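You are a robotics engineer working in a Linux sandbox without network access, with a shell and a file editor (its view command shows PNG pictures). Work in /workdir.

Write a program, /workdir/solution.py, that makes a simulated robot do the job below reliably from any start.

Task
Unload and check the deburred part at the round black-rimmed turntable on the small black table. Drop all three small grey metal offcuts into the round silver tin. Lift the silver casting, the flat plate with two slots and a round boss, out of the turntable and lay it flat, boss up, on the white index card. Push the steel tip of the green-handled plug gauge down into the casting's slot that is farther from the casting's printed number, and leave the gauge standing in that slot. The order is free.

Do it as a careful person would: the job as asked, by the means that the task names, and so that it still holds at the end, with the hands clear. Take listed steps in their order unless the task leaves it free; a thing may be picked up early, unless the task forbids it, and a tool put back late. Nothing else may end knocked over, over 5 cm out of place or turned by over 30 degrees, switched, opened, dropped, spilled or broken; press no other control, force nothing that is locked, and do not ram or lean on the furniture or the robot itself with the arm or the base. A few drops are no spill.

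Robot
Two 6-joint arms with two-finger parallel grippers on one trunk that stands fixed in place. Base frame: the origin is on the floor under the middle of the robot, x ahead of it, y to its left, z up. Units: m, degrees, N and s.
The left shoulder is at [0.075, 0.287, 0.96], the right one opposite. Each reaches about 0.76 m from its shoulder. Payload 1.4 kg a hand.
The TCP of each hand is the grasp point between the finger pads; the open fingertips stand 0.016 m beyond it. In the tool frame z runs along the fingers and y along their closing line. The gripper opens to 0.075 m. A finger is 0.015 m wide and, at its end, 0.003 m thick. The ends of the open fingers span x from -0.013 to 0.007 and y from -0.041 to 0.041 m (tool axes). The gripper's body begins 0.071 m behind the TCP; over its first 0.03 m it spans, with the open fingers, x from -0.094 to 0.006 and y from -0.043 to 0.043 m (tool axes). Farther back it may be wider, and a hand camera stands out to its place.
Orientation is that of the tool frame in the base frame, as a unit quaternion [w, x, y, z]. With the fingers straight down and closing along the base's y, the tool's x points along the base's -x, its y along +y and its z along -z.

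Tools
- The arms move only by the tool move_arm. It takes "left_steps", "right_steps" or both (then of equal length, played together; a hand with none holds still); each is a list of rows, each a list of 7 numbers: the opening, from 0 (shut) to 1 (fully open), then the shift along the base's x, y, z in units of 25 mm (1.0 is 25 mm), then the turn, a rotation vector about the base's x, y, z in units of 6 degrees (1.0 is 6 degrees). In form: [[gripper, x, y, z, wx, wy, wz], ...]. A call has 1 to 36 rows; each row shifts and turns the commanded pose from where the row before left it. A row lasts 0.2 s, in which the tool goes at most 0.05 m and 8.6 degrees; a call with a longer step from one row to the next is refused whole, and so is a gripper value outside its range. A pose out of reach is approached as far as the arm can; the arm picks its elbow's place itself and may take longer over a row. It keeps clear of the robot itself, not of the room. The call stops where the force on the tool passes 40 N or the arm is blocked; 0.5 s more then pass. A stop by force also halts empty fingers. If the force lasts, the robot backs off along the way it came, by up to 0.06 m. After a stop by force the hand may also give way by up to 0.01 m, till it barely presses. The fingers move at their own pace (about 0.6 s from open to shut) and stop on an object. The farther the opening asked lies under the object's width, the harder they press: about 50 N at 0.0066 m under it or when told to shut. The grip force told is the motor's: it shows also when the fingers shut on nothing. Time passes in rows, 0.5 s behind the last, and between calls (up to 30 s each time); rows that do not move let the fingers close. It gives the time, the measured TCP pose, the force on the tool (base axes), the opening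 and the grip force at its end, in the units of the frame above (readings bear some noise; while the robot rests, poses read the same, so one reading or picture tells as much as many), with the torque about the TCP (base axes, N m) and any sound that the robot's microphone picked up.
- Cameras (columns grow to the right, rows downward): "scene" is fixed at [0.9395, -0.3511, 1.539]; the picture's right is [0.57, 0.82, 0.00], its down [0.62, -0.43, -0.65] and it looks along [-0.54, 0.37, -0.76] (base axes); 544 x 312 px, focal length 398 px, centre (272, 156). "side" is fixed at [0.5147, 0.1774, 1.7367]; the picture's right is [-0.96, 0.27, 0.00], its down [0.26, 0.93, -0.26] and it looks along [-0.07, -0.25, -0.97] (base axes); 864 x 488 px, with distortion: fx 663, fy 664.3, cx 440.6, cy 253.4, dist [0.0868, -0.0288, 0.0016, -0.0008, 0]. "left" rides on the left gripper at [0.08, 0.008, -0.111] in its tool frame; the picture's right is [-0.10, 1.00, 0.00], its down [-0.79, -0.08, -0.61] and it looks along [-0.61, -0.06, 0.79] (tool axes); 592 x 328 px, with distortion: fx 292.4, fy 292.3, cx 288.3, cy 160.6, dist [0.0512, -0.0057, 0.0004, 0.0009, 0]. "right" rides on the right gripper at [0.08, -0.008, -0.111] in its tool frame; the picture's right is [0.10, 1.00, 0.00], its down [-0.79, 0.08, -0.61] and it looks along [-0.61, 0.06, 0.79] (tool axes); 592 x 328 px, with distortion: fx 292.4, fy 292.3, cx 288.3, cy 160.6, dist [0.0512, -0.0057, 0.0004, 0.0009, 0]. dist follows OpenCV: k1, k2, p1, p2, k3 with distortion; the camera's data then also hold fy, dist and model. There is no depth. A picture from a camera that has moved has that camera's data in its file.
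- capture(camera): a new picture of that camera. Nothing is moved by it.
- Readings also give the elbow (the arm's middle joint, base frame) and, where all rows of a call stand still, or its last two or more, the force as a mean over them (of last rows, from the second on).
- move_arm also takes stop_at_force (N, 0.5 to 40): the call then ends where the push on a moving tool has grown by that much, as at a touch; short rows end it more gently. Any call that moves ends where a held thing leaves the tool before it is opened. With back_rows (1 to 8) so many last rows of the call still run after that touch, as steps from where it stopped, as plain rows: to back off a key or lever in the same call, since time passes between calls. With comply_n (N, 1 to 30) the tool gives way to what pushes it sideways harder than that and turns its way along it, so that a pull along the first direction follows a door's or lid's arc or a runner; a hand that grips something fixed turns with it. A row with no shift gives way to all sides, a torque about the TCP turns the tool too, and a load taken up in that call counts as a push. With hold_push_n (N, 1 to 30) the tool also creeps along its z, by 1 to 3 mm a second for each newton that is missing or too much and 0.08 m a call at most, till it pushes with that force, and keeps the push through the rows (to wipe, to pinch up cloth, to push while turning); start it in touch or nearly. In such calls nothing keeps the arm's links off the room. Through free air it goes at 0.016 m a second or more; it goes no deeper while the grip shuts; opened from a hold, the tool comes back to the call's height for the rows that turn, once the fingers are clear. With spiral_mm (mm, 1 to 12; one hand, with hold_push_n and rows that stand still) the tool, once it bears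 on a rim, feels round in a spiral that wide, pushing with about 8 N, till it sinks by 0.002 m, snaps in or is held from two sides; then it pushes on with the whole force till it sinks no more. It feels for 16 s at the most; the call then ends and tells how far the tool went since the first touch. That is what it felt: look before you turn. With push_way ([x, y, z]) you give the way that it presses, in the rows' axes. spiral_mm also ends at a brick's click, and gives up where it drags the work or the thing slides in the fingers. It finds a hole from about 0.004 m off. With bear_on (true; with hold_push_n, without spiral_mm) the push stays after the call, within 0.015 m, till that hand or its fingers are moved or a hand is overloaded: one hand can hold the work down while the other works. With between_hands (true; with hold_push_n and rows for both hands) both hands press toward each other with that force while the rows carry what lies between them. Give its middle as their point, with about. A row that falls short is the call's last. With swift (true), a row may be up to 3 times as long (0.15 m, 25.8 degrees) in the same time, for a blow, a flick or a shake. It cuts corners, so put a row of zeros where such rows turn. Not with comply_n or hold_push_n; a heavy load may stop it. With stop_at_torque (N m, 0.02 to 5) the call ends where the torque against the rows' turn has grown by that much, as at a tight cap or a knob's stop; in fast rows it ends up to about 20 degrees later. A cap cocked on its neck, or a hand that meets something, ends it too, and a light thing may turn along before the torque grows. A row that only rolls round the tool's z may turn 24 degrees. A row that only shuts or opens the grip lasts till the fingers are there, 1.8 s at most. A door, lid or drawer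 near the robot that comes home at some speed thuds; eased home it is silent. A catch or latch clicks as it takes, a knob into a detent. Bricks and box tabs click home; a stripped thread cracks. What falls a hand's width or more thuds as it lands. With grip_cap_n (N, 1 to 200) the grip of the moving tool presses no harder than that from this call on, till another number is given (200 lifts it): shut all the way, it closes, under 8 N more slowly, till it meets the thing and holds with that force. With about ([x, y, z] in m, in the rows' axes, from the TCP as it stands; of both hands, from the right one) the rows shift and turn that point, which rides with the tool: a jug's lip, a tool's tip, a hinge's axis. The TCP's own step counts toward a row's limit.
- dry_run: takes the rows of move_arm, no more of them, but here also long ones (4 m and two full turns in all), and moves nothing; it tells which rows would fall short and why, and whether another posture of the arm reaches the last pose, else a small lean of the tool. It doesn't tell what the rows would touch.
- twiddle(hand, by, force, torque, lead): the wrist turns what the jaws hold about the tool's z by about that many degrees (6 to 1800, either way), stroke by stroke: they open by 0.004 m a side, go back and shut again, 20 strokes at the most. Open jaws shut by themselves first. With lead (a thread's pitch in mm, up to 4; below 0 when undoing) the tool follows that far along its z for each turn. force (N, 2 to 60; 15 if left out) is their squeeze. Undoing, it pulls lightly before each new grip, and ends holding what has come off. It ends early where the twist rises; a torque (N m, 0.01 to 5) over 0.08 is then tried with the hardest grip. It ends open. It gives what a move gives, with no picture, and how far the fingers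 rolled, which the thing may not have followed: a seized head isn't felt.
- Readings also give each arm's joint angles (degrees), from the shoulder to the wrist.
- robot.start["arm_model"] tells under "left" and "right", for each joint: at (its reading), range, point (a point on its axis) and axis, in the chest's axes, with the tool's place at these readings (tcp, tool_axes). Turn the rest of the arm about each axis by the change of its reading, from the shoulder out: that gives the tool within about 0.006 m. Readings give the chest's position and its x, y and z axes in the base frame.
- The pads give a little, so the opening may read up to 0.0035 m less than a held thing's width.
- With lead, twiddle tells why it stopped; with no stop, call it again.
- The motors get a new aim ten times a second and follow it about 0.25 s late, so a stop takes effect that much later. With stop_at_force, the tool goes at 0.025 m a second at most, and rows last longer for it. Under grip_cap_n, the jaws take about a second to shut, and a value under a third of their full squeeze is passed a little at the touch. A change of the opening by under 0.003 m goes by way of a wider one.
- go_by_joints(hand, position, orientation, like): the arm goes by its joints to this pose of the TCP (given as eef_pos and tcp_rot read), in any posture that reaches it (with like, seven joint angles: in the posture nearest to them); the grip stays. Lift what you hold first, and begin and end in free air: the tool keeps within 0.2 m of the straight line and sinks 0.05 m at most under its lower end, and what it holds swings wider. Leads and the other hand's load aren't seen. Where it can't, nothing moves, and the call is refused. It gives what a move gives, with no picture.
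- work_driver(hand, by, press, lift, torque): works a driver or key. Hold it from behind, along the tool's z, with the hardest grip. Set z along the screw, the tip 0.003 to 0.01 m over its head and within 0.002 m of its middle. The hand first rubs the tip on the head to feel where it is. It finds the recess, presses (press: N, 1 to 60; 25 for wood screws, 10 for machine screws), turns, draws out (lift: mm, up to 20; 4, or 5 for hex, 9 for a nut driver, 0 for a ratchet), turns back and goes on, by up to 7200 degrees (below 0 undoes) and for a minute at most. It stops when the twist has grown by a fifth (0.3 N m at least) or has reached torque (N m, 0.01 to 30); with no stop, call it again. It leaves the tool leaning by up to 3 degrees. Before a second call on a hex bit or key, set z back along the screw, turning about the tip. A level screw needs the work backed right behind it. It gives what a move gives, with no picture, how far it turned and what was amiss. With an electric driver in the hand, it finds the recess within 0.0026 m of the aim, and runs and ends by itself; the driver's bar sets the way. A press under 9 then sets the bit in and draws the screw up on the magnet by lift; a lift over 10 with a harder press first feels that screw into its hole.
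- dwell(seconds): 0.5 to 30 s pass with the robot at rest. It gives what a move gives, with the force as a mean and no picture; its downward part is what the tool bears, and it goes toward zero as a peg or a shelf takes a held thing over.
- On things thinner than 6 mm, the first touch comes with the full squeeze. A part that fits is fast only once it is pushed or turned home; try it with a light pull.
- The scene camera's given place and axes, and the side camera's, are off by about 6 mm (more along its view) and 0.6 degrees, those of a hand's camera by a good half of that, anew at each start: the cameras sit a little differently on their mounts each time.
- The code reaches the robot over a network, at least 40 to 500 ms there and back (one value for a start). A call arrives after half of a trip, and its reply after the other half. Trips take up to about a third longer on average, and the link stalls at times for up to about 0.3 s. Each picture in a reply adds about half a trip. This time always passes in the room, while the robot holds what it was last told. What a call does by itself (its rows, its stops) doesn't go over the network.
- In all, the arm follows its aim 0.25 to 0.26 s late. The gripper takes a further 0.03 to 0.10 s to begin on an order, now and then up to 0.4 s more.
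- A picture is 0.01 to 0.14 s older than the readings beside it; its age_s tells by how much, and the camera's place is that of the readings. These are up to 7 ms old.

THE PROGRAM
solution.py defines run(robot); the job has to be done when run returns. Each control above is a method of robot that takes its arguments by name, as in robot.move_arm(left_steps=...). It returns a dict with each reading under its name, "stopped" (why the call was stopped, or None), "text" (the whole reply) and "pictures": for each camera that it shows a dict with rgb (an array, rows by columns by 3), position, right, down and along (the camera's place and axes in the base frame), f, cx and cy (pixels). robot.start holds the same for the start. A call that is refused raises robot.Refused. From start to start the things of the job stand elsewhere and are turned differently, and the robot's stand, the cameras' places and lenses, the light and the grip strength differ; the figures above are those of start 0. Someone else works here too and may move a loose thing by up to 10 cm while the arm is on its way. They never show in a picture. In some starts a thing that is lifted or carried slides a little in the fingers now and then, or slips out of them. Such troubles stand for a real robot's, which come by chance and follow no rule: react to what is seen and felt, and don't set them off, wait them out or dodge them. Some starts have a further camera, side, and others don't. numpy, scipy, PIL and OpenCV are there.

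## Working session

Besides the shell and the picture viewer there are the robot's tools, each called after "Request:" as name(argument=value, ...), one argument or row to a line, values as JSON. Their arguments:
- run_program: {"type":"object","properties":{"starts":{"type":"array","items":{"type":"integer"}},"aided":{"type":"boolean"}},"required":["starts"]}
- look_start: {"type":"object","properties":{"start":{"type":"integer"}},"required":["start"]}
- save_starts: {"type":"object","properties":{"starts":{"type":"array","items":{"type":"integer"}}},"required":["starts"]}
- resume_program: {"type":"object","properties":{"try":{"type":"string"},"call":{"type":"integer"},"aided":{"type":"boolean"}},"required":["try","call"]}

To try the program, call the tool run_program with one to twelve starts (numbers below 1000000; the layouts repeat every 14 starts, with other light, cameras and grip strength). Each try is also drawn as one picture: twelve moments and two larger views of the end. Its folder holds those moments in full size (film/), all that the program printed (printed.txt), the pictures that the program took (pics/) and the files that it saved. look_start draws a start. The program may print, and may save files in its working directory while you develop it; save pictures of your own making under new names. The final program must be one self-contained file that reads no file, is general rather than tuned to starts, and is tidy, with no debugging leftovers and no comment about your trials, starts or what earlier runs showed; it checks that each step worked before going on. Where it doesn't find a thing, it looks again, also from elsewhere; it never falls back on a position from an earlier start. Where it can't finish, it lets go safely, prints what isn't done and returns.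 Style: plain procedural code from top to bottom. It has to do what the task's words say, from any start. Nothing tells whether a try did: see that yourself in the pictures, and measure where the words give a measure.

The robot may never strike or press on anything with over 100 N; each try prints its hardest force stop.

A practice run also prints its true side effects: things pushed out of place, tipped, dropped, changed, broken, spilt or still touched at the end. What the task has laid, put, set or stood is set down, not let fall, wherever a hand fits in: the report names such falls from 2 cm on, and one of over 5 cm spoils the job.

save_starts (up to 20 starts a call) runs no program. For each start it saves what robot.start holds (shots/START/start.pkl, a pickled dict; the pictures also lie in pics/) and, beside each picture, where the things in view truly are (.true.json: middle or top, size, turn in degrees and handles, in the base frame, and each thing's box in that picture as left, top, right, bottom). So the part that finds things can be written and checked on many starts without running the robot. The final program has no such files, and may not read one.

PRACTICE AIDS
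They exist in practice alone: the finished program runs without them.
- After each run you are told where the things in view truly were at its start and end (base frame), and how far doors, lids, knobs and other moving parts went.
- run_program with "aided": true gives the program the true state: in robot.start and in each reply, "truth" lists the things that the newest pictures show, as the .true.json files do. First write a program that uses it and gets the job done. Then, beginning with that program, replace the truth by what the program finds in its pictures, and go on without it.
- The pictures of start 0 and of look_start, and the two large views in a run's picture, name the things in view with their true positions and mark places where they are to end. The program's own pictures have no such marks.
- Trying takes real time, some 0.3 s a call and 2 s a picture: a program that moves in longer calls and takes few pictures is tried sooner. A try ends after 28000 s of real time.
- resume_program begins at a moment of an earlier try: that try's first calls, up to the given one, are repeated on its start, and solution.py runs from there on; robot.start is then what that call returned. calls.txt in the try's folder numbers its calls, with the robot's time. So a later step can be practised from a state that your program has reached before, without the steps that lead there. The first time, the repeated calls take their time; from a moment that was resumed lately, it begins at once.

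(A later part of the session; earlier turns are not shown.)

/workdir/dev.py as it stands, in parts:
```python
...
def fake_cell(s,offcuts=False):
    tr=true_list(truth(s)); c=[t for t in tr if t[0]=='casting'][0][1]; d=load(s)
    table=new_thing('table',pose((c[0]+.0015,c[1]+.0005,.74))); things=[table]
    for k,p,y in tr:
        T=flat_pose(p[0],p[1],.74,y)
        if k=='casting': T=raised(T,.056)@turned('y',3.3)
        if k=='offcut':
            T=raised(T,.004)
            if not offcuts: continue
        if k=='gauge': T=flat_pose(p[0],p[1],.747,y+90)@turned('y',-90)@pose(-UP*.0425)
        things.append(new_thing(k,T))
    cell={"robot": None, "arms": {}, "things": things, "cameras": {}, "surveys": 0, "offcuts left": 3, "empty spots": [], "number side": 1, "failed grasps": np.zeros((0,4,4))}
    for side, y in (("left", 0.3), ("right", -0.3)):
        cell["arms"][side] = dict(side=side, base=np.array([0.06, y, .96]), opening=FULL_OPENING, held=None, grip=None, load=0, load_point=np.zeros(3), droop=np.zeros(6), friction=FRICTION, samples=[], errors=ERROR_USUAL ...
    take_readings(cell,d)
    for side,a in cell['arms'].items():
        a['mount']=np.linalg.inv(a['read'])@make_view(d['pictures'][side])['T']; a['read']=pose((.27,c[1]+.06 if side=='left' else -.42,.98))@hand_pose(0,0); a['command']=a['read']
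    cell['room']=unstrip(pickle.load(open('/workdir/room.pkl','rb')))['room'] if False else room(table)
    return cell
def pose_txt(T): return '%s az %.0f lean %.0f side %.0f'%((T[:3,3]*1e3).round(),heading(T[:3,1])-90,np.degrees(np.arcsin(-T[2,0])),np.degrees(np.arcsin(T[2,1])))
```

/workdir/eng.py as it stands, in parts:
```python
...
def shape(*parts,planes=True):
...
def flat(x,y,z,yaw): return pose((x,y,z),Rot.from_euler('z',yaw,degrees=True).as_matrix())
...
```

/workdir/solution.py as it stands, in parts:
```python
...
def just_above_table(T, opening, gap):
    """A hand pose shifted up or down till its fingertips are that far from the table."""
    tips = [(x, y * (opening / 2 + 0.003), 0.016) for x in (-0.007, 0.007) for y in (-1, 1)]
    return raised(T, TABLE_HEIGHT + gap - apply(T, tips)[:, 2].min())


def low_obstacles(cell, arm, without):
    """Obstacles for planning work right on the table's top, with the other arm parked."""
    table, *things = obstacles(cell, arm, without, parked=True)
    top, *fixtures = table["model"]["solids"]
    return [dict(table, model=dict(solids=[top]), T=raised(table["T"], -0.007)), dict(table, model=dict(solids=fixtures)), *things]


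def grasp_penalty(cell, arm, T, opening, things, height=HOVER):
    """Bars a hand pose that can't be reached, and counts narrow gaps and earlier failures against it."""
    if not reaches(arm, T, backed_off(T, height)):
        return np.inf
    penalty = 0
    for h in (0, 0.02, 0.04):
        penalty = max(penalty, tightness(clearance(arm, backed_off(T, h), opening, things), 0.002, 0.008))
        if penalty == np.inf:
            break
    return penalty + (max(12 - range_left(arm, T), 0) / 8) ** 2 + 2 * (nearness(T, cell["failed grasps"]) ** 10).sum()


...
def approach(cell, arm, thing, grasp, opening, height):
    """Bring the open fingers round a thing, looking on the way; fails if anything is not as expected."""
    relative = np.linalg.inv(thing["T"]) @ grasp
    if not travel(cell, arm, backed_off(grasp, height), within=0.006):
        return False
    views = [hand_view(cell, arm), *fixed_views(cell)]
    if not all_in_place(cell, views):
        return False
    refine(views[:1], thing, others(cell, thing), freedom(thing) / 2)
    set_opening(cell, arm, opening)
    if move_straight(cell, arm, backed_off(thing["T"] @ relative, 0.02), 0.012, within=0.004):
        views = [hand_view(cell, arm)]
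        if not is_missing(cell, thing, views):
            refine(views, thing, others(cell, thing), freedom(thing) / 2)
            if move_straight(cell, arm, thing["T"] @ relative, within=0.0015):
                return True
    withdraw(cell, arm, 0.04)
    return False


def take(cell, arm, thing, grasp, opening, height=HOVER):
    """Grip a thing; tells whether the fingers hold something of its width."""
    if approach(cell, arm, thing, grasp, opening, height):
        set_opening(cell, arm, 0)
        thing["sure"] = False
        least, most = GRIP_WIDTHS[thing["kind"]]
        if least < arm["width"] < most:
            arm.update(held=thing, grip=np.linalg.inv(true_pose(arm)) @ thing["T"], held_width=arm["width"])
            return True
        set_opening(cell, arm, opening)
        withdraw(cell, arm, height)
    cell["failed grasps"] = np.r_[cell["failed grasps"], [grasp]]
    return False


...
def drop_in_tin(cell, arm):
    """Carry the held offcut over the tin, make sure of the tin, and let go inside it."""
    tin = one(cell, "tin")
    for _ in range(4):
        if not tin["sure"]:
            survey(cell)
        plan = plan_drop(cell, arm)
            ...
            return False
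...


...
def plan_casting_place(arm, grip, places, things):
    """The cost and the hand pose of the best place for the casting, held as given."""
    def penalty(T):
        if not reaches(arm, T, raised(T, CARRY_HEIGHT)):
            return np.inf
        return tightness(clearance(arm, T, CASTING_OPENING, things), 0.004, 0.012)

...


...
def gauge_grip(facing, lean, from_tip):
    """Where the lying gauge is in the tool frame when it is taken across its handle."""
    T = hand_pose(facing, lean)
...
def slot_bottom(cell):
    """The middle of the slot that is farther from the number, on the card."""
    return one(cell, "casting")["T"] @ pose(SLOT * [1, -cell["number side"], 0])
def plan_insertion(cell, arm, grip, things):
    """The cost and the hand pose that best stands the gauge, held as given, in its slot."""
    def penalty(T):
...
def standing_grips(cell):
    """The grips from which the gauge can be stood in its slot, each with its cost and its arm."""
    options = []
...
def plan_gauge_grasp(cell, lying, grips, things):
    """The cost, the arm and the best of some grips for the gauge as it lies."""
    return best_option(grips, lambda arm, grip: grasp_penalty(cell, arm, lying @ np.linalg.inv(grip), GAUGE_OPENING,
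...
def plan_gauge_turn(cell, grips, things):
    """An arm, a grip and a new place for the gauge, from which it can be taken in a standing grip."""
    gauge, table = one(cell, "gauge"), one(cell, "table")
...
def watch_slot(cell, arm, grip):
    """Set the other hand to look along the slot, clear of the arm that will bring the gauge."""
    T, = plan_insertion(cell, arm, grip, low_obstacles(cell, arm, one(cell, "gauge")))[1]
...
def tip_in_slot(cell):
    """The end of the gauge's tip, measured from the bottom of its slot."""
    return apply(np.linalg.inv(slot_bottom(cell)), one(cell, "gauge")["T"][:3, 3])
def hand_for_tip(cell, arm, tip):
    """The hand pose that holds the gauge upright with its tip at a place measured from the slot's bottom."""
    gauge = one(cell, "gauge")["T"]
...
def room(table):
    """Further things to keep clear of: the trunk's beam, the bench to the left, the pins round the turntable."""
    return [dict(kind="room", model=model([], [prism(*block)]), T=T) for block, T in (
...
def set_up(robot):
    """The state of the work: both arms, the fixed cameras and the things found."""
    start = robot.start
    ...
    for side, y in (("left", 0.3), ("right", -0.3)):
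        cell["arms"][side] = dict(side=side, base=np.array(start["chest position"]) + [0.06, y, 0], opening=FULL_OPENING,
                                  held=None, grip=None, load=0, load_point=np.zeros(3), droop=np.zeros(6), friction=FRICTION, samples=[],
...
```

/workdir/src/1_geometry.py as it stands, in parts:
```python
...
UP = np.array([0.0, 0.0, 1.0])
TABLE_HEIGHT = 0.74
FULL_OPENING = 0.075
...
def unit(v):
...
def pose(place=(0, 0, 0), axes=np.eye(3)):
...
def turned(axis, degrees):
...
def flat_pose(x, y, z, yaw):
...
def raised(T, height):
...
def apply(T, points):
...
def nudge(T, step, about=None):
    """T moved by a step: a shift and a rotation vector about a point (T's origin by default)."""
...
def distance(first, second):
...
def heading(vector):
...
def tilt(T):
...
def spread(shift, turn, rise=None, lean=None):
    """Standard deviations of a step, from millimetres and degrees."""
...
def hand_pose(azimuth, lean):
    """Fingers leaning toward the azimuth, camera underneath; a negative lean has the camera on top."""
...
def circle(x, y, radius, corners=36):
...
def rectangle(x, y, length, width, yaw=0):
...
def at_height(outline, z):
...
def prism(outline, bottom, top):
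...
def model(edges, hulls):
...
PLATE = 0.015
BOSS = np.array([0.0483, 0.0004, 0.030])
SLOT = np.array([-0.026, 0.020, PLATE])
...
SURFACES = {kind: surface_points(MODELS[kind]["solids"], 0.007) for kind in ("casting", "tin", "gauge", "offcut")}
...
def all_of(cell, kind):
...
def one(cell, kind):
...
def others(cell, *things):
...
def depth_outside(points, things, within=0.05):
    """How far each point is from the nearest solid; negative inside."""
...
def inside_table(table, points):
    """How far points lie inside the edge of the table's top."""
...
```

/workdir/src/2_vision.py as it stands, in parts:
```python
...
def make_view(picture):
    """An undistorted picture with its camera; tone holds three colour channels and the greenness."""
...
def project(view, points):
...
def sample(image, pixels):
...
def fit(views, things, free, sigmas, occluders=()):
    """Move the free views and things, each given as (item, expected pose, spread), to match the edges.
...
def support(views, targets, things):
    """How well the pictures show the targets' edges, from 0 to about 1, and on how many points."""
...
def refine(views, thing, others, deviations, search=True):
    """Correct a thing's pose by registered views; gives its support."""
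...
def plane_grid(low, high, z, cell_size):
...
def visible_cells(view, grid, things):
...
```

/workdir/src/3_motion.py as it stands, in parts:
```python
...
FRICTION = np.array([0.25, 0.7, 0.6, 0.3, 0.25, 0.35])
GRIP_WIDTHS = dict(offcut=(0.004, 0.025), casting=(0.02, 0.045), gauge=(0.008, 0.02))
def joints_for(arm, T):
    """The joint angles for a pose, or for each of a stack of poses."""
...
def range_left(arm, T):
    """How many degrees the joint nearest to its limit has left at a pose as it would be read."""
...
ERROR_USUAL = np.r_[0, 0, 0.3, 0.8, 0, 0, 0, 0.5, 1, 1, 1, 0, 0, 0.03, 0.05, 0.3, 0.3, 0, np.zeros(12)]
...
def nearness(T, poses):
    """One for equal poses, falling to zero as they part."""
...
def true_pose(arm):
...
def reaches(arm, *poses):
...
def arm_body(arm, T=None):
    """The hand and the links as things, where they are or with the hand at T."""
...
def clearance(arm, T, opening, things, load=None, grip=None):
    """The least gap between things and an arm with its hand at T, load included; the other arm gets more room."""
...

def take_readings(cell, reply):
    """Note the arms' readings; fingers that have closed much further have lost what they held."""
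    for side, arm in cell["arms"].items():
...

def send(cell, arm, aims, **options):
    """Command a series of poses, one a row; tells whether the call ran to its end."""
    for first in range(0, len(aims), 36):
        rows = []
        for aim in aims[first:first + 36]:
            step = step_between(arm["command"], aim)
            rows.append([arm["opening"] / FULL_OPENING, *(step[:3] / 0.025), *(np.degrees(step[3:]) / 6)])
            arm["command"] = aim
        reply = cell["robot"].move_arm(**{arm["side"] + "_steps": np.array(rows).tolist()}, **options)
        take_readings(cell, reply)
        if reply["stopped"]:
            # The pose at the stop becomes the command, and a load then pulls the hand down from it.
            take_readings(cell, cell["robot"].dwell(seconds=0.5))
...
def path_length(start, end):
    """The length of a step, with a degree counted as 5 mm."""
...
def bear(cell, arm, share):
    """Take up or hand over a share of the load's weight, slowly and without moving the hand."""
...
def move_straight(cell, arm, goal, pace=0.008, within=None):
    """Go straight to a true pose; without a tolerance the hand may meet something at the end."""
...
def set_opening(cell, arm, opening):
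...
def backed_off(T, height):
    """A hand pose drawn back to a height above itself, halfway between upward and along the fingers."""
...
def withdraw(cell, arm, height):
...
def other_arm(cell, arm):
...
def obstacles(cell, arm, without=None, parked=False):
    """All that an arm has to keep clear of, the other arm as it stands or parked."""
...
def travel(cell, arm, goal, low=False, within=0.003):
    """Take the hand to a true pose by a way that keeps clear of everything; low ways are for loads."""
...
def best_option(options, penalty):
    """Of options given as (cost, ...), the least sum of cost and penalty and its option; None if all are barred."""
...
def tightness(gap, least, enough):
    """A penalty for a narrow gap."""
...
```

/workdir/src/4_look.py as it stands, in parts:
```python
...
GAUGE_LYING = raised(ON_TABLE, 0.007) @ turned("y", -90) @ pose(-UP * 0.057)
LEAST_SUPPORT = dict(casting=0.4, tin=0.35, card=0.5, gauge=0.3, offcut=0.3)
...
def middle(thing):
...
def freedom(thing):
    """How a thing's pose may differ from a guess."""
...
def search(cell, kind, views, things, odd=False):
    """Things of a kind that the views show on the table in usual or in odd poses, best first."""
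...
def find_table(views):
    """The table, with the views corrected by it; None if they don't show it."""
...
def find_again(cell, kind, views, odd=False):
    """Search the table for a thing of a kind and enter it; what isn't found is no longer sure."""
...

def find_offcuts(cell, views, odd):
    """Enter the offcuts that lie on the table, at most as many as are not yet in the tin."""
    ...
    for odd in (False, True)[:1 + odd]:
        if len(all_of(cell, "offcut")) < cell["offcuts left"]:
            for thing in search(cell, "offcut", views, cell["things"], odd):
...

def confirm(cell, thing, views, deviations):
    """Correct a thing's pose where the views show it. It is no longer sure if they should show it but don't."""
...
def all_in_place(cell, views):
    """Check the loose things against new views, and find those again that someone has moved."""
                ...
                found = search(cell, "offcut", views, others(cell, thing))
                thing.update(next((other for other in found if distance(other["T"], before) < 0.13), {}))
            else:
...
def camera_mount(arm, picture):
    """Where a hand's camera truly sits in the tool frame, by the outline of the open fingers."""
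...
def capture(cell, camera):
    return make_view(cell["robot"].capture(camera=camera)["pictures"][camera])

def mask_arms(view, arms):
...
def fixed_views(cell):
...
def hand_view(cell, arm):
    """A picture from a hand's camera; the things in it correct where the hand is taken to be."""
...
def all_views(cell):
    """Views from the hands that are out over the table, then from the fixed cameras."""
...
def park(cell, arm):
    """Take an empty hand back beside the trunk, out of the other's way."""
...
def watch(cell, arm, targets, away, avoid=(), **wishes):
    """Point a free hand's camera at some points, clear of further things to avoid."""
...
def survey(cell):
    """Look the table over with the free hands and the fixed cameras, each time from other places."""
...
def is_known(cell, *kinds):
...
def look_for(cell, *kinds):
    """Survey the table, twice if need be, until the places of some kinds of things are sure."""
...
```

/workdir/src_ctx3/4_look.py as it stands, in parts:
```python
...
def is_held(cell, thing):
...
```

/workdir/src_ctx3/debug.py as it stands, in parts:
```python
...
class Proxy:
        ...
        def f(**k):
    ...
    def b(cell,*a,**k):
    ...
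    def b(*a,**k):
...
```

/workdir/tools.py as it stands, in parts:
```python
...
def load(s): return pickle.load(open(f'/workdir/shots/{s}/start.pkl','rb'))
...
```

```bash
cd /workdir && cat > src/5_job.py <<'EOF'
# ---------------------------------------------------------------- picking up and setting down

HOVER = 0.06


def just_above_table(T, opening, gap):
    """A hand pose shifted up or down till its fingertips are that far from the table."""
    tips = [(x, y * (opening / 2 + 0.003), 0.016) for x in (-0.007, 0.007) for y in (-1, 1)]
    return raised(T, TABLE_HEIGHT + gap - apply(T, tips)[:, 2].min())


def low_obstacles(cell, arm, without=None):
    """Obstacles for planning work right on the table's top, with the other arm parked."""
    table, *things = obstacles(cell, arm, without, parked=True)
    top, *fixtures = table["model"]["solids"]
    return [dict(table, model=dict(solids=[top]), T=raised(table["T"], -0.007)),
            dict(table, model=dict(solids=fixtures)), *things]


def grasp_penalty(cell, arm, T, opening, things, height):
    """Bars a hand pose that can't be reached, and counts narrow gaps and earlier failures against it."""
    if not reaches(arm, T, backed_off(T, height)):
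        return np.inf
    narrow = 0
    for rise in (0, 0.02, 0.04):
        narrow = max(narrow, tightness(clearance(arm, backed_off(T, rise), opening, things), 0.002, 0.008))
        if narrow == np.inf:
            break
    return narrow + (max(12 - range_left(arm, T), 0) / 8) ** 2 + 2 * (nearness(T, cell["failed grasps"]) ** 10).sum()


def go(cell, arm, goal, low=False, within=0.006):
    """Travel to a pose, if need be after parking the other hand; fails also if a load is lost on the way."""
    held = arm["held"]
    arrived = travel(cell, arm, goal, low, within)
    if not arrived and arm["held"] is held:
        park(cell, other_arm(cell, arm))
        arrived = travel(cell, arm, goal, low, within)
    return arrived and arm["held"] is held


def approach(cell, arm, thing, grasp, opening, height):
    """Bring the open fingers round a thing, looking on the way; fails if anything is not as expected."""
    relative = np.linalg.inv(thing["T"]) @ grasp
    if not go(cell, arm, backed_off(grasp, height)):
        return False
    set_opening(cell, arm, opening)
    views = [hand_view(cell, arm), *fixed_views(cell)]
    if not all_in_place(cell, views) or not confirm(cell, thing, views[:1], freedom(thing) / 2):
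        return False
    if (move_straight(cell, arm, backed_off(thing["T"] @ relative, 0.02), 0.012, within=0.004)
            and confirm(cell, thing, [hand_view(cell, arm)], freedom(thing) / 2)
            and move_straight(cell, arm, thing["T"] @ relative, within=0.0015)):
        return True
    withdraw(cell, arm, 0.04)
    return False


def take(cell, arm, thing, grasp, opening, height):
    """Grip a thing; tells whether the fingers hold something of its width."""
    if approach(cell, arm, thing, grasp, opening, height):
        set_opening(cell, arm, 0)
        thing["sure"] = False
        least, most = GRIP_WIDTHS[thing["kind"]]
        if least < arm["width"] < most:
            arm.update(held=thing, grip=np.linalg.inv(true_pose(arm)) @ thing["T"], taken_at=true_pose(arm))
            return True
        set_opening(cell, arm, opening)
        withdraw(cell, arm, height)
    cell["failed grasps"] = np.r_[cell["failed grasps"], [grasp]]
    return False


def measure_load(cell, arm, views):
    """Find how the held thing sits in the hand, where it may have slid; tells whether it was seen."""
    thing, results = arm["held"], []
    for deviations in (spread(2.5, 3), spread(7, 9)):
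        trial = dict(thing)
        results.append((refine(views, trial, others(cell, thing), deviations)[0], trial["T"]))
        if results[-1][0] > 1.5 * LEAST_SUPPORT[thing["kind"]]:
            break
    value, T = results[-1] if results[-1][0] > 1.15 * results[0][0] else results[0]
    if value > LEAST_SUPPORT[thing["kind"]]:
        thing["T"], arm["grip"] = T, np.linalg.inv(true_pose(arm)) @ T
    return value > LEAST_SUPPORT[thing["kind"]]


def lift(cell, arm, height):
    """Raise what has just been gripped and see how it sits; tells whether it is still held."""
    move_straight(cell, arm, raised(true_pose(arm), height), 0.005, within=0.005)
    if arm["held"]:
        measure_load(cell, arm, [hand_view(cell, arm), *fixed_views(cell)])
    return arm["held"] is not None


def lower(cell, arm, goal):
    """Bring the held thing down to where a hand pose would put it; tells whether it has got there."""
    place = goal @ arm["grip"]
    move_straight(cell, arm, raised(goal, 0.015), 0.01, within=0.003)
    if arm["held"] and measure_load(cell, arm, all_views(cell)) and reaches(arm, place @ np.linalg.inv(arm["grip"])):
        goal = place @ np.linalg.inv(arm["grip"])
    for height, pace, within in ((0.005, 0.005, 0.002), (-0.002, 0.003, None)):
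        if arm["held"]:
            move_straight(cell, arm, raised(goal, height), pace, within)
    return arm["held"] is not None and true_pose(arm)[2, 3] < goal[2, 3] + 0.008


def let_go(cell, arm, play):
    """Hand a load's weight over to what it rests on, and open the fingers by some play."""
    if arm["load"]:
        bear(cell, arm, 0)
    arm.update(held=None, load=0)
    set_opening(cell, arm, arm["width"] + play)


def leave(cell, arm):
    """Let go of the held thing where it rests, draw back and see how it has come to lie."""
    thing = arm["held"]
    let_go(cell, arm, 0.021)
    withdraw(cell, arm, 0.04)
    confirm(cell, thing, all_views(cell), spread(3, 4, 2, 3))


def put_back(cell, arm):
    """Set a thing that is still held down where it was taken, or else on whatever is under it."""
    if arm["held"] and go(cell, arm, raised(arm["taken_at"], 0.03), low=True):
        lower(cell, arm, arm["taken_at"])
    elif arm["held"]:
        things, poses = obstacles(cell, arm), [raised(true_pose(arm), -drop) for drop in np.arange(0, 0.2, 0.002)]
        lower(cell, arm, next((T for T in poses if clearance(arm, T, arm["width"], things, arm["held"], arm["grip"])
                               < 0.001), poses[0]))
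    if arm["held"]:
        leave(cell, arm)


def post_watcher(cell, arm, targets, away, avoid, **wishes):
    """Set the other hand to watch some points where an arm is going to work, or else park it."""
    park(cell, arm)
    if not watch(cell, other_arm(cell, arm), targets, away, avoid, **wishes):
        park(cell, other_arm(cell, arm))


# ---------------------------------------------------------------- offcuts

def plan_offcut_grasp(cell, offcut):
    """The arm, hand pose and opening with which to take an offcut, best across its width."""
    yaw, centre, options = heading(offcut["T"][:3, 0]), offcut["T"][:3, 3], []
    things = {side: low_obstacles(cell, arm, offcut) for side, arm in cell["arms"].items()}
    for flip, skew, lean, side, (quarter, opening, extra) in product(
            (0, 180), (0, -12, 12, -24, 24), range(-32, 49, 8), (0, -6, 6, -12, 12, -20, 20),
            ((0, 0.034, 0), (0, 0.026, 0.8), (0, 0.021, 3), (90, 0.033, 5))):
        T = turned("z", yaw + flip + quarter + skew) @ turned("x", side) @ hand_pose(0, lean)
        T = just_above_table(pose(centre - 0.012 * T[:3, 2]) @ T, opening, 0.0015)
        cost = (skew / 15) ** 2 + (lean / 25) ** 2 + (side / 10) ** 2 + extra
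        options += [(cost + np.linalg.norm(centre - arm["base"]) / 0.1, arm, T, opening)
                    for arm in cell["arms"].values()]

    def penalty(arm, T, opening):
        return grasp_penalty(cell, arm, T, opening, things[arm["side"]], HOVER)

    return best_option(options, penalty)[1]


def plan_drop(cell, arm):
    """The hand pose in which to let go of an offcut: as deep in the tin as is safe, beside those already there."""
    tin, things, options = one(cell, "tin"), obstacles(cell, arm), []
    outward = heading(tin["T"][:3, 3] - arm["base"])
    spots = at_height(np.r_[[(0, 0)], circle(0, 0, 0.009, 4), circle(0, 0, 0.017, 8)], 0)
    for swing, lean, spot, height in product((0, -25, 25, -50, 50), range(0, 49, 8), spots, (0.02, 0.03, 0.045, 0.06)):
        T = hand_pose(outward + swing, lean)
        crowding = sum(max(1 - np.linalg.norm(spot - used) / 0.024, 0) for used in cell["drop spots"])
        cost = abs(swing) / 100 + abs(lean - 16) / 50 + height / 0.012 + 2 * crowding
        T = pose(tin["T"][:3, 3] + spot + UP * height - apply(T, arm["grip"][:3, 3])) @ T
        options.append((cost, T, 0.07 - height, spot))

    def penalty(T, rise, _):
        if not reaches(arm, T, raised(T, rise)):
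            return np.inf
        return tightness(clearance(arm, T, arm["width"] + 0.012, things), 0.004, 0.012)

    return best_option(options, penalty)[1]


def drop_in_tin(cell, arm):
    """Carry the held offcut over the tin, make sure of the tin, and let go inside it."""
    for _ in range(4):
        plan = arm["held"] and look_for(cell, "tin") and plan_drop(cell, arm)
        if not plan:
            return
        (goal, rise, spot), tin = plan, one(cell, "tin")
        offset = pose(-tin["T"][:3, 3]) @ goal
        if not go(cell, arm, raised(goal, rise)):
            continue
        view = hand_view(cell, arm)
        if not confirm(cell, tin, [view], spread(3, 0.01, 0.2)):
            find_again(cell, "tin", [view, *fixed_views(cell)])
            continue
        goal = pose(tin["T"][:3, 3]) @ offset
        if move_straight(cell, arm, goal, within=0.004) and arm["held"]:
            cell["things"] = others(cell, arm["held"])
            let_go(cell, arm, 0.012)
            cell["drop spots"].append(spot)
            cell["offcuts left"] -= 1
        move_straight(cell, arm, raised(goal, rise), 0.012)


def offcuts_are_cleared(cell):
    return cell["offcuts left"] == 0


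def clear_offcuts(cell):
    surveys = cell["surveys"]
    for _ in range(12):
        if offcuts_are_cleared(cell) or cell["surveys"] > surveys + 4 or not look_for(cell, "tin"):
            return
        for offcut in sorted(all_of(cell, "offcut"), key=lambda thing: -thing["T"][1, 3]):
            plan = offcut["sure"] and plan_offcut_grasp(cell, offcut)
            if plan:
                arm, grasp, opening = plan
                park(cell, other_arm(cell, arm))
                if take(cell, arm, offcut, grasp, opening, HOVER):
                    withdraw(cell, arm, HOVER)
                    drop_in_tin(cell, arm)
                    put_back(cell, arm)
                break
        else:
            survey(cell)


# ---------------------------------------------------------------- casting

CASTING_WEIGHT = 6.3
CASTING_OPENING = 0.06
CARRY_HEIGHT = 0.075


def off_centre(card, points):
    """A cost for how far points lie from the card's middle."""
    return np.linalg.norm(apply(np.linalg.inv(card["T"]), points)[..., :2] / [0.014, 0.010], axis=-1) ** 1.5


def casting_places(cell):
    """Costs and poses in which the casting lies on or near the card, clear of its neighbours."""
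    card, size = one(cell, "card"), 0.002
    things = low_obstacles(cell, cell["arms"]["left"], one(cell, "casting"))[1:]
    grid = plane_grid(middle(card) - 0.21, middle(card) + 0.21, TABLE_HEIGHT, size)
    gaps = np.min([depth_outside(grid.reshape(-1, 3) + UP * z, things, 0.02) for z in (0.004, 0.02, 0.048)], 0)
    gaps = gaps.reshape(grid.shape[:2]).astype(np.float32)
    costs = np.where(inside_table(one(cell, "table"), grid) > 0.03, off_centre(card, grid), np.inf)
    plate, places = SURFACES["casting"][SURFACES["casting"][:, 2] < 0.001], []
    for yaw in range(-180, 180, 5):
        footprint = np.zeros((101, 101), np.uint8)
        outline = (apply(turned("z", yaw), plate)[:, [1, 0]] / size).round().astype(np.int32) + 50
        cv2.fillConvexPoly(footprint, cv2.convexHull(outline), 1)
        total = costs + tightness(cv2.erode(gaps, footprint, borderValue=0), 0.002, 0.007)
        while total.min() < np.inf:
            best = np.unravel_index(total.argmin(), total.shape)
            places.append((total[best], flat_pose(*grid[best] + UP * 0.002, yaw)))
            total[np.linalg.norm(grid - grid[best], axis=2) < 0.006 + 0.001 * total[best]] = np.inf
    return places


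def plan_casting_place(arm, grip, places, things):
    """The cost and the hand pose of the best place for the casting, held as given.

    The casting may come down on one long edge, since it then pivots between the pads and lies flat.
    """
    costs, poses = (np.array(column) for column in zip(*places))
    options = []
    for pivot in (0, -8, 8, -16, 16, -28, 28):
        hands = poses @ np.linalg.inv(grip) @ turned("y", pivot)
        totals = costs + (pivot / 6) ** 2 + (joints_for(arm, hands)[:, 5] / 90) ** 2
        options += [(totals[k], hands[k]) for k in np.flatnonzero(range_left(arm, hands) > -3)]

    def penalty(T):
        if not reaches(arm, T, raised(T, CARRY_HEIGHT)):
            return np.inf
        return tightness(clearance(arm, T, CASTING_OPENING, things), 0.004, 0.012)

    return best_option(sorted(options, key=lambda option: option[0])[:300], penalty)


def plan_casting_grasp(cell, places):
    """The arm and the grasp round the boss that can both lift the casting and lay it down.

    The fingers close along the casting's length, so that its weight can't swing it between the pads.
    """
    casting, options = one(cell, "casting"), []
    things = {side: low_obstacles(cell, arm, casting) for side, arm in cell["arms"].items()}
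    for arm, side, skew, lean in product(cell["arms"].values(), (-90, 90), (0, -6, 6, -12, 12), range(10, 71, 5)):
        T = casting["T"] @ pose(BOSS + UP * 0.005) @ hand_pose(side + skew, lean)
        options.append(((skew / 3) ** 2 + ((lean - 45) / 25) ** 2, arm, T))
    least = min(cost for cost, _ in places)

    def penalty(arm, T):
        if not reaches(arm, raised(T, 0.035)):
            return np.inf
        narrow = grasp_penalty(cell, arm, T, CASTING_OPENING, things[arm["side"]], 0.04)
        if narrow < np.inf:
            narrow += plan_casting_place(arm, np.linalg.inv(T) @ casting["T"], places, things[arm["side"]])[0] - least
        return narrow

    return best_option(options, penalty)[1]


def watch_card(cell, arm, grasp, places):
    """Set the other hand to watch the card, clear also of the higher poses that are commanded under load."""
    casting = one(cell, "casting")
    grip = np.linalg.inv(grasp) @ casting["T"]
    T, = plan_casting_place(arm, grip, places, low_obstacles(cell, arm, casting))[1]
    hands = T, raised(T, CARRY_HEIGHT), raised(grasp, 0.035)
    avoid = [part for hand in (*hands, raised(T, CARRY_HEIGHT + 0.07)) for part in arm_body(arm, hand)]
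    corners = apply(T @ grip, at_height(rectangle(0, 0, 0.14, 0.08), PLATE + 0.002))
    post_watcher(cell, arm, corners, 0.3, avoid + [dict(casting, T=hand @ grip) for hand in hands])


def set_down_casting(cell, arm, places):
    """Carry the held casting over its place, make sure of the card and its neighbours, and lay it down."""
    for _ in range(5):
        plan = places and plan_casting_place(arm, arm["grip"], places, low_obstacles(cell, arm))[1]
        if not plan or not go(cell, arm, raised(*plan, CARRY_HEIGHT), low=True, within=0.008):
            return
        views = all_views(cell)
        measure_load(cell, arm, views)
        if all_in_place(cell, views):
            goal = plan_casting_place(arm, arm["grip"], places, low_obstacles(cell, arm))[1]
            if not goal or path_length(*goal, *plan) > 0.06:
                continue
            if lower(cell, arm, *goal):
                leave(cell, arm)
            if not arm["held"]:
                return
            move_straight(cell, arm, raised(*goal, CARRY_HEIGHT), within=0.008)
            survey(cell)
        if not arm["held"] or not look_for(cell, "card", "tin"):
            return
        places = casting_places(cell)


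def casting_is_placed(cell):
    if not is_known(cell, "casting", "card"):
        return False
    x, y, z = np.abs(apply(np.linalg.inv(one(cell, "card")["T"]), middle(one(cell, "casting"))))
    return tilt(one(cell, "casting")["T"]) < 2.5 and x < 0.05 and y < 0.036 and z < 0.006


def place_casting(cell):
    """Lay the casting on the card; if it has to land far from the middle, take it anew and do better."""
    for _ in range(6):
        if not look_for(cell, "casting", "card"):
            return
        casting = one(cell, "casting")
        present = off_centre(one(cell, "card"), middle(casting)) if casting_is_placed(cell) else np.inf
        places = casting_places(cell) if present > 3.5 else []
        better = [place for place in places if place[0] < present - 2]
        plan = better and plan_casting_grasp(cell, better)
        if not plan and present < np.inf:
            return
        if not plan:
            survey(cell)
            continue
        arm, grasp = plan
        watch_card(cell, arm, grasp, better)
        if take(cell, arm, casting, grasp, CASTING_OPENING, 0.04):
            arm.update(load=CASTING_WEIGHT, load_point=apply(arm["grip"], (0.006, 0, 0.01)))
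            if lift(cell, arm, 0.035):
                set_down_casting(cell, arm, places)
                put_back(cell, arm)


# ---------------------------------------------------------------- the casting's number

def ink(cell, view, side):
    """How much print a view shows beside the slots on one side of the casting; None if it can't tell."""
    patch = plane_grid((-0.004, 0.032), (0.026, 0.046), PLATE, 0.0005) * [1, side, 1]
    patch = apply(one(cell, "casting")["T"], patch)
    pixels = project(view, patch)
    area = cv2.contourArea(pixels[[0, 0, -1, -1], [0, -1, -1, 0]].astype(np.float32))
    if area < 140 or not visible_cells(view, patch, cell["things"]).all():
        return None
    grey = sample(view["tone"], pixels)[..., :3].mean(2)
    return cv2.morphologyEx(grey, cv2.MORPH_BLACKHAT, np.ones((11, 11))).mean() / grey.mean()


def read_number(cell):
    """Note on which side of the casting its number is printed, looking closer until that is clear."""
    corners = apply(one(cell, "casting")["T"], at_height(rectangle(0.011, 0, 0.03, 0.092), PLATE + 0.002))
    for arm, turn in [(None, 0), *product(cell["arms"].values(), (-40, 40))]:
        if arm:
            park(cell, other_arm(cell, arm))
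            watch(cell, arm, corners, 0.2, turn=turn)
        pairs = [(ink(cell, view, 1), ink(cell, view, -1)) for view in all_views(cell)]
        left, right = np.sum([(0.004, 0.004), *(pair for pair in pairs if None not in pair)], 0)
        if max(left, right) > 3 * min(left, right):
            cell["number side"] = np.sign(left - right)
            return


# ---------------------------------------------------------------- gauge

GAUGE_OPENING = 0.036


def gauge_grip(facing, lean, from_tip, gap=0.0007):
    """Where the lying gauge is in the tool frame when it is taken across its handle."""
    T = hand_pose(facing, lean)
    T = just_above_table(pose(apply(GAUGE_LYING, UP * from_tip) - 0.011 * T[:3, 2]) @ T, GAUGE_OPENING, gap)
    return np.linalg.inv(T) @ GAUGE_LYING


def slot_bottom(cell):
    """The middle of the slot that is farther from the number, on the card."""
    return one(cell, "casting")["T"] @ pose(SLOT * [1, -cell["number side"], 0])


def plan_insertion(cell, arm, grip, things):
    """The cost and the hand pose that best stands the gauge, held as given, in its slot."""
    def penalty(T):
        if not reaches(arm, T, raised(T, 0.04), backed_off(T, 0.04)):
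            return np.inf
        return tightness(clearance(arm, T, GAUGE_OPENING, things), 0.005, 0.015)

    poses = [pose(slot_bottom(cell)[:3, 3]) @ turned("z", yaw) @ np.linalg.inv(grip) for yaw in range(0, 360, 6)]
    return best_option([(((joints_for(arm, T)[4:] / [25, 60]) ** 2).sum(), T) for T in poses], penalty)


def standing_grips(cell, things):
    """The grips from which the gauge can be stood in its slot, each with its cost and its arm."""
    options = []
    for arm in cell["arms"].values():
        for facing, lean in [(180, lean) for lean in range(-45, -14, 5)] + [(0, 45), (0, 55)]:
            grip = gauge_grip(facing, lean, 0.071)
            cost = plan_insertion(cell, arm, grip, things[arm["side"]])[0] + ((abs(lean) - 35) / 15) ** 2
            if cost < np.inf:
                options.append((cost, arm, grip))
    return options


def gauge_penalty(cell, arm, lying, grip, things):
    return grasp_penalty(cell, arm, lying @ np.linalg.inv(grip), GAUGE_OPENING, things[arm["side"]], 0.04)


def plan_gauge_grasp(cell, lying, grips, things):
    """The cost, the arm and the best of some grips for the gauge as it lies."""
    return best_option(grips, lambda arm, grip: gauge_penalty(cell, arm, lying, grip, things))


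def turning_grips(cell, things):
    """The grips in which the gauge can be taken as it lies now, each with its cost and its arm."""
    options = []
    for arm, facing, lean, from_tip, gap in product(cell["arms"].values(), (0, 180), range(-24, 49, 12),
                                                    (0.042, 0.055, 0.07), (0.0007, 0.004)):
        grip = gauge_grip(facing, lean, from_tip, gap)
        cost = gauge_penalty(cell, arm, one(cell, "gauge")["T"], grip, things)
        if cost < np.inf:
            options.append((cost + (lean / 25) ** 2 + abs(from_tip - 0.05) / 0.03 + 4 * (gap > 0.001), arm, grip))
    return options


def plan_gauge_turn(cell, grips, things):
    """An arm, a grip and a new place for the gauge, from which it can be taken in a standing grip."""
    centre, table, turning = middle(one(cell, "gauge")), one(cell, "table"), turning_grips(cell, things)
    if not grips or not turning:
        return None
    options, least = [], min(cost for cost, _, _ in grips)
    for spot, yaw in product(plane_grid(centre - 0.3, centre + 0.3, 0, 0.015).reshape(-1, 3), range(0, 360, 15)):
        lying = flat_pose(*spot, yaw) @ GAUGE_LYING
        margin = inside_table(table, apply(lying, [UP * 0, UP * 0.085])).min()
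        if margin > 0.004:
            options.append((np.linalg.norm(spot[:2] - centre[:2]) / 0.05 + max(0.012 - margin, 0) / 0.008, lying))
    grips = [(cost - least, arm, grip) for cost, arm, grip in grips if cost < least + 1.2]

    def penalty(lying):
        if not any(range_left(arm, lying @ np.linalg.inv(grip)) > 2 for _, arm, grip in grips):
            return np.inf
        total = tightness(depth_outside(apply(lying, SURFACES["gauge"]), things["left"][1:]).min(), 0.005, 0.015)
        for choice in (grips, turning):
            if total < np.inf:
                total += plan_gauge_grasp(cell, lying, choice, things)[0]
        return total

    plan = best_option(options, penalty)[1]
    return plan and (*plan_gauge_grasp(cell, *plan, turning, things)[1], *plan)


def turn_gauge(cell, arm, grip, lying):
    """Lay the gauge down in a new place, keeping it low over the table; tells whether it was taken."""
    gauge = one(cell, "gauge")
    park(cell, other_arm(cell, arm))
    if not take(cell, arm, gauge, gauge["T"] @ np.linalg.inv(grip), GAUGE_OPENING, 0.04):
        return False
    if lift(cell, arm, 0.02):
        goal = lying @ np.linalg.inv(arm["grip"])
        goal = goal if reaches(arm, goal) else lying @ np.linalg.inv(grip)
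        if go(cell, arm, raised(goal, 0.02), low=True) and lower(cell, arm, goal):
            leave(cell, arm)
        put_back(cell, arm)
    return True


def watch_slot(cell, arm, grip, grasp):
    """Set the other hand to look along the slot, clear of the arm that will bring the gauge."""
    plan = plan_insertion(cell, arm, grip, low_obstacles(cell, arm, one(cell, "gauge")))[1] or []
    hands = [hand for T in plan for hand in (T, raised(T, 0.04), backed_off(T, 0.04))] + [backed_off(grasp, 0.02)]
    targets = apply(slot_bottom(cell), [(x, 0, z) for x in (-0.02, 0, 0.02) for z in (0.017, 0.035, 0.055)])
    post_watcher(cell, arm, targets, 0.2, [part for hand in hands for part in arm_body(arm, hand)],
                 along=heading(slot_bottom(cell)[:3, 0]))


def measure_gauge(cell, arm):
    """Find the held gauge against the casting itself; fails if either is not where it should be."""
    if not arm["held"]:
        return False
    casting, views = one(cell, "casting"), all_views(cell)
    if support(views, [casting], others(cell, casting))[0] < LEAST_SUPPORT["casting"]:
        casting["sure"] = False
        return False
    for view in views:
        fit([view], [casting], [(view, view["T"], spread(1, 0.2))], (1.5, 1), others(cell, casting))
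    return measure_load(cell, arm, views)


def tip_in_slot(cell):
    """The end of the gauge's tip, measured from the bottom of its slot."""
    return apply(np.linalg.inv(slot_bottom(cell)), one(cell, "gauge")["T"][:3, 3])


def hand_for_tip(cell, arm, tip):
    """The hand pose that holds the gauge upright with its tip at a place measured from the slot's bottom."""
    gauge = one(cell, "gauge")["T"]
    axis = np.cross(gauge[:3, 2], UP)
    step = np.r_[apply(slot_bottom(cell), tip) - gauge[:3, 3], unit(axis) * np.radians(tilt(gauge))]
    return nudge(true_pose(arm), step, gauge[:3, 3])


def line_up_gauge(cell, arm):
    """Bring the held gauge upright just over the middle of its slot, correcting by what is seen."""
    plan = plan_insertion(cell, arm, arm["grip"], low_obstacles(cell, arm))[1]
    if not plan or not go(cell, arm, raised(*plan, PLATE + 0.02), low=True) or not measure_gauge(cell, arm):
        return False
    for height in (0.008, 0.003, 0.003, 0.003):
        move_straight(cell, arm, hand_for_tip(cell, arm, UP * (PLATE + height)), 0.004, within=0.0008)
        if not measure_gauge(cell, arm):
            return False
        if height < 0.005 and abs(tip_in_slot(cell)[1]) < 0.0015 and tilt(arm["held"]["T"]) < 2.5:
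            break
    return True


def push_gauge_home(cell, arm):
    """Feel for the slot with the tip and push it down; tells whether the gauge stands upright on the bottom."""
    for across in (0, 0.002, -0.002, 0.004, -0.004, 0.006, -0.006):
        move_straight(cell, arm, hand_for_tip(cell, arm, (0, across, PLATE - 0.007)), 0.001)
        if not arm["held"] or tip_in_slot(cell)[2] < PLATE - 0.004:
            break
    for depth in (0.004, -0.006, -0.001, -0.001, -0.001):
        if not measure_gauge(cell, arm) or tip_in_slot(cell)[2] > PLATE - 0.002:
            return False
        move_straight(cell, arm, hand_for_tip(cell, arm, tip_in_slot(cell) * [1, 1, 0] + UP * depth), 0.002)
        if depth == -0.001 and measure_gauge(cell, arm) and tip_in_slot(cell)[2] < 0.003 and tilt(arm["held"]["T"]) < 3:
            return True
    return False


def insert_gauge(cell, arm, grip):
    """Take the gauge in a standing grip and leave it in its slot, or else where it was."""
    gauge = one(cell, "gauge")
    grasp = gauge["T"] @ np.linalg.inv(grip)
    watch_slot(cell, arm, grip, grasp)
    if not take(cell, arm, gauge, grasp, GAUGE_OPENING, 0.04) or not lift(cell, arm, 0.03):
        return
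    for _ in range(3):
        if line_up_gauge(cell, arm) and push_gauge_home(cell, arm):
            leave(cell, arm)
        if arm["held"]:
            move_straight(cell, arm, raised(true_pose(arm), max(PLATE + 0.02 - tip_in_slot(cell)[2], 0)), 0.004)
        if not (arm["held"] and look_for(cell, "casting") and casting_is_placed(cell)):
            break
        watch_slot(cell, arm, arm["grip"], true_pose(arm))
    put_back(cell, arm)


def gauge_is_standing(cell):
    if not is_known(cell, "casting", "gauge"):
        return False
    along, across, height = np.abs(tip_in_slot(cell))
    return tilt(one(cell, "gauge")["T"]) < 10 and along < 0.025 and across < 0.005 and height < 0.006


def stand_gauge(cell):
    """Stand the gauge in the casting on the card, after turning it on the table if no good grip reaches it."""
    if casting_is_placed(cell):
        read_number(cell)
    patience = 5
    for _ in range(8):
        if not casting_is_placed(cell) or not look_for(cell, "gauge") or gauge_is_standing(cell):
            return
        gauge = one(cell, "gauge")
        things = {side: low_obstacles(cell, arm, gauge) for side, arm in cell["arms"].items()}
        grips = standing_grips(cell, things)
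        cost, plan = plan_gauge_grasp(cell, gauge["T"], grips, things)
        turn = cost > patience and plan_gauge_turn(cell, grips, things)
        if turn:
            patience += 4 * turn_gauge(cell, *turn)
        elif plan:
            insert_gauge(cell, *plan)
        else:
            survey(cell)


# ---------------------------------------------------------------- the job

STEPS = [(clear_offcuts, offcuts_are_cleared, "not all three offcuts are in the tin"),
         (place_casting, casting_is_placed, "the casting does not lie flat on the card"),
         (stand_gauge, gauge_is_standing, "the gauge does not stand in the slot farther from the number")]


def room(table):
    """Further things to keep clear of: the trunk's beam, the bench to the left, the pins round the turntable."""
    return [dict(kind="room", model=model([], [prism(*block)]), T=T) for block, T in (
        ((rectangle(30, 0, 280, 900), 0, 870), np.eye(4)),
        ((rectangle(0, 550, 2000, 500), -700, 700), table["T"]),
        ((circle(0, 0, 97), 0, 58), table["T"]))]


def set_up(robot):
    """The state of the work: both arms, the fixed cameras and the things found."""
    start = robot.start
    cell = {"robot": robot, "arms": {}, "cameras": {}, "things": [], "room": [], "surveys": 0, "number side": 1,
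            "offcuts left": 3, "drop spots": [], "failed grasps": np.zeros((0, 4, 4))}
    for side, y in (("left", 0.3), ("right", -0.3)):
        cell["arms"][side] = dict(
            side=side, base=np.array(start["chest position"]) + [0.06, y, 0], opening=FULL_OPENING,
            held=None, grip=None, load=0, load_point=np.zeros(3), friction=FRICTION, way=np.zeros(6),
            samples=[], errors=ERROR_USUAL, seen_at=np.zeros((0, 4, 4)), local_errors=np.zeros((0, 6)))
    take_readings(cell, start)
    for side, arm in cell["arms"].items():
        arm.update(command=arm["read"], mount=camera_mount(arm, start["pictures"][side]))
    return cell


def look_for_table(cell):
    """Find the table and what is on it with the fixed cameras, helped by the hands' if need be."""
    pictures, arms, helpers = cell["robot"].start["pictures"], cell["arms"].values(), []
    views = {name: make_view(pictures[name]) for name in ("scene", "side") if name in pictures}
    for _ in range(3):
        table = find_table([mask_arms(view, arms) for view in views.values()] + helpers)
        if table:
            cell.update(things=[table], room=room(table), cameras={name: view["T"] for name, view in views.items()})
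            for kind in ("casting", "tin", "card", "gauge"):
                find_again(cell, kind, list(views.values()))
            for thing in all_of(cell, "casting"):
                thing["sure"] = False
            return True
        for arm in arms:
            move_straight(cell, arm, pose((0.04, 0, 0.01)) @ true_pose(arm) @ turned("y", -6), 0.02)
        helpers = [dict(capture(cell, arm["side"]), T=true_pose(arm) @ arm["mount"]) for arm in arms]
        views = {name: capture(cell, name) for name in views}
    return False


def run(robot):
    cell = set_up(robot)
    if not look_for_table(cell):
        print("Nothing is done: the table with the turntable was not found.")
        return
    for _ in range(3):
        survey(cell)
        for step, is_done, _ in STEPS:
            if not is_done(cell):
                step(cell)
        for arm in cell["arms"].values():
            park(cell, arm)
        all_in_place(cell, fixed_views(cell))
        left_open = [complaint for _, is_done, complaint in STEPS if not is_done(cell)]
        if not left_open:
            print("Done: the offcuts are in the tin, the casting is on the card, the gauge stands in its slot.")
            return
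    print("Not done: " + "; ".join(left_open) + ".")
EOF
python3 - <<'EOF'
import re
p='/workdir/src/4_look.py'; s=open(p).read()
old=s[s.index('def find_offcuts'):s.index('def confirm')]
new='''def is_in_tin(cell, thing):
    return any(distance(thing["T"], tin["T"]) < 0.045 for tin in all_of(cell, "tin"))


def find_offcuts(cell, views, odd):
    """Enter the offcuts that lie on the table; if none does, count those in the tin."""
    cell["things"], found = others(cell, *[thing for thing in all_of(cell, "offcut") if not is_held(cell, thing)]), []
    wanted = cell["offcuts left"] - len(all_of(cell, "offcut"))
    for oddly in (False, True)[:(1 + odd) * (wanted > 0)]:
        found += search(cell, "offcut", views, cell["things"], oddly)
    found.sort(key=lambda thing: -thing["support"])
    found = [thing for k, thing in enumerate(found) if all(distance(thing["T"], b["T"]) > 0.012 for b in found[:k])]
    cell["things"] += [thing for thing in found if not is_in_tin(cell, thing)][:wanted]
    if not all_of(cell, "offcut"):
        cell["offcuts left"] = np.clip(3 - len(found), 0, cell["offcuts left"])


'''
s=s.replace(old,new)
s=s.replace('''                thing.update(next((other for other in found if distance(other["T"], before) < 0.13), {}))''','''                found = [other for other in found if distance(other["T"], before) < 0.13 and not is_in_tin(cell, other)]
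                thing.update(found[0] if found else {})''')
open(p,'w').write(s)
p='/workdir/src/3_motion.py'; s=open(p).read()
old=s[s.index('    for first in range(0, len(aims), 36):'):s.index('        take_readings(cell, reply)\n        if reply["stopped"]')]
new='''    for first in range(0, len(aims), 36):
        poses = [arm["command"], *aims[first:first + 36]]
        rows = [[arm["opening"] / FULL_OPENING, *(step[:3] / 0.025), *(np.degrees(step[3:]) / 6)]
                for step in map(step_between, poses, poses[1:])]
        try:
            reply = cell["robot"].move_arm(**{arm["side"] + "_steps": np.array(rows).tolist()})
        except cell["robot"].Refused:
            return False
        arm["command"] = poses[-1]
'''
s=s.replace(old,new).replace('def send(cell, arm, aims, **options):','def send(cell, arm, aims):')
open(p,'w').write(s)
p='/workdir/dev.py'; s=open(p).read()
s=s.replace('"empty spots": []','"drop spots": []').replace('droop=np.zeros(6)','way=np.zeros(6)')
open(p,'w').write(s)
EOF
awk 'length>120{print FILENAME": "FNR": "length}' src/[0-9]*.py
cat > t13.py <<'EOF'
from dev import *
def plan_all(cell,verbose=True):
    casting=one(cell,'casting'); card=one(cell,'card'); out=[]
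    for it in range(3):
        present=off_centre(card,middle(casting)) if casting_is_placed(cell) else np.inf
        if present<3.5: break
        t0=time.time(); places=[p for p in casting_places(cell) if p[0]<present-2]; t1=time.time()
        plan=places and plan_casting_grasp(cell,places); t2=time.time()
        if not plan: out.append('NO CASTING PLAN' if present==np.inf else 'no better'); break
        arm,T=plan; grip=np.linalg.inv(T)@casting['T']
        c,(H,)=plan_casting_place(arm,grip,places,low_obstacles(cell,arm,casting))
        out.append('cast n%d %.0f/%.0fs %s lean %s c%.1f(min %.1f) off %s tilt %.0f'%(len(places),t1-t0,t2-t1,arm['side'][0],pose_txt(T).split('lean ')[1].split()[0],c,min(p[0] for p in places),(apply(np.linalg.inv(card['T']),(H@grip)[:3,3])[:2]*1e3).round(),tilt(H@grip)))
        casting['T']=flat_pose(*(H@grip)[:3,3],heading((H@grip)[:3,0]))
    if not casting_is_placed(cell): return ' | '.join(out+['NOT PLACED'])
    gauge=one(cell,'gauge'); things={side:low_obstacles(cell,a,gauge) for side,a in cell['arms'].items()}
    grips=standing_grips(cell,things); t0=time.time(); c,plan=plan_gauge_grasp(cell,gauge['T'],grips,things); lying=gauge['T']
    if c>5:
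        turn=plan_gauge_turn(cell,grips,things)
        if turn: lying=turn[2]; out.append('turn %.0fs %s by %.0fmm'%(time.time()-t0,turn[0]['side'][0],1e3*np.linalg.norm(middle(dict(gauge,T=lying))-middle(gauge))))
        else: out.append('NO TURN grips %d'%len(grips))
    c,plan=plan_gauge_grasp(cell,lying,grips,things)
    if not plan: return ' | '.join(out+['NO PICK'])
    arm,grip=plan; c2,(H,)=plan_insertion(cell,arm,grip,things[arm['side']])
    return ' | '.join(out+['pick %.1f %s insert %s'%(c,arm['side'][0],pose_txt(H).split('] ')[1])])
if __name__=='__main__':
    for s in [int(x) for x in sys.argv[1:]] or range(14): print(s,plan_all(fake_cell(s)),flush=True)
EOF
(python3 t13.py 0 1 2 3 4 5 6 > v/a.txt 2>&1 & python3 t13.py 7 8 9 10 11 12 13 > v/b.txt 2>&1; wait); cat v/a.txt v/b.txt
```

```text
0 cast n1943 12/2s l lean 65 c0.1(min 0.0) off [-0. -2.] tilt 0 | turn 23s r by 45mm | pick 0.1 r insert az 18 lean 55 side 0
1 cast n1626 9/1s l lean 60 c0.3(min 0.0) off [-4.  3.] tilt 0 | turn 14s r by 7mm | pick 0.1 r insert az 24 lean 55 side 0
2 cast n1946 11/1s l lean 50 c0.1(min 0.0) off [-0. -2.] tilt 0 | turn 24s r by 79mm | pick 0.0 r insert az 24 lean 55 side 0
3 cast n1946 11/0s l lean 45 c0.0(min 0.0) off [-0.  0.] tilt 0 | turn 18s r by 8mm | pick 1.0 r insert az 30 lean 70 side 0
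4 cast n1946 11/1s l lean 50 c0.1(min 0.0) off [-0. -2.] tilt 0 | turn 23s r by 79mm | pick 0.0 r insert az 24 lean 55 side 0
5 cast n1003 9/0s l lean 45 c2.4(min 1.9) off [22. -7.] tilt 0 | turn 13s r by 15mm | pick 0.0 r insert az 30 lean 55 side 0
6 cast n1978 11/1s l lean 65 c0.0(min 0.0) off [-0.  0.] tilt 0 | turn 16s r by 45mm | pick 0.5 r insert az 18 lean 65 side 0
7 cast n1978 13/0s l lean 50 c0.0(min 0.0) off [-0.  0.] tilt 0 | turn 20s r by 45mm | pick 0.2 r insert az 24 lean 60 side 0
8 cast n600 6/1s l lean 60 c3.5(min 2.2) off [ 1. 22.] tilt 0 | turn 11s r by 15mm | pick 0.0 r insert az 30 lean 55 side 0
9 cast n741 7/1s l lean 55 c3.0(min 2.4) off [ 14. -17.] tilt 0 | turn 10s r by 14mm | pick 0.0 r insert az 30 lean 55 side 0
10 cast n1943 10/0s l lean 45 c0.0(min 0.0) off [-0.  0.] tilt 0 | turn 19s r by 7mm | pick 1.5 r insert az 30 lean 55 side 0
11 cast n1519 10/2s l lean 65 c1.7(min 0.0) off [16. -8.] tilt 0 | turn 19s r by 45mm | pick 0.1 r insert az 18 lean 55 side 0
12 cast n1165 8/2s l lean 60 c1.6(min 0.0) off [ 0. 13.] tilt 0 | turn 20s r by 20mm | pick 0.3 r insert az 24 lean 50 side 0
13 cast n968 8/1s l lean 70 c3.3(min 0.2) off [ 7. 21.] tilt 0 | turn 15s r by 8mm | pick 0.4 r insert az 24 lean 55 side 0
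```

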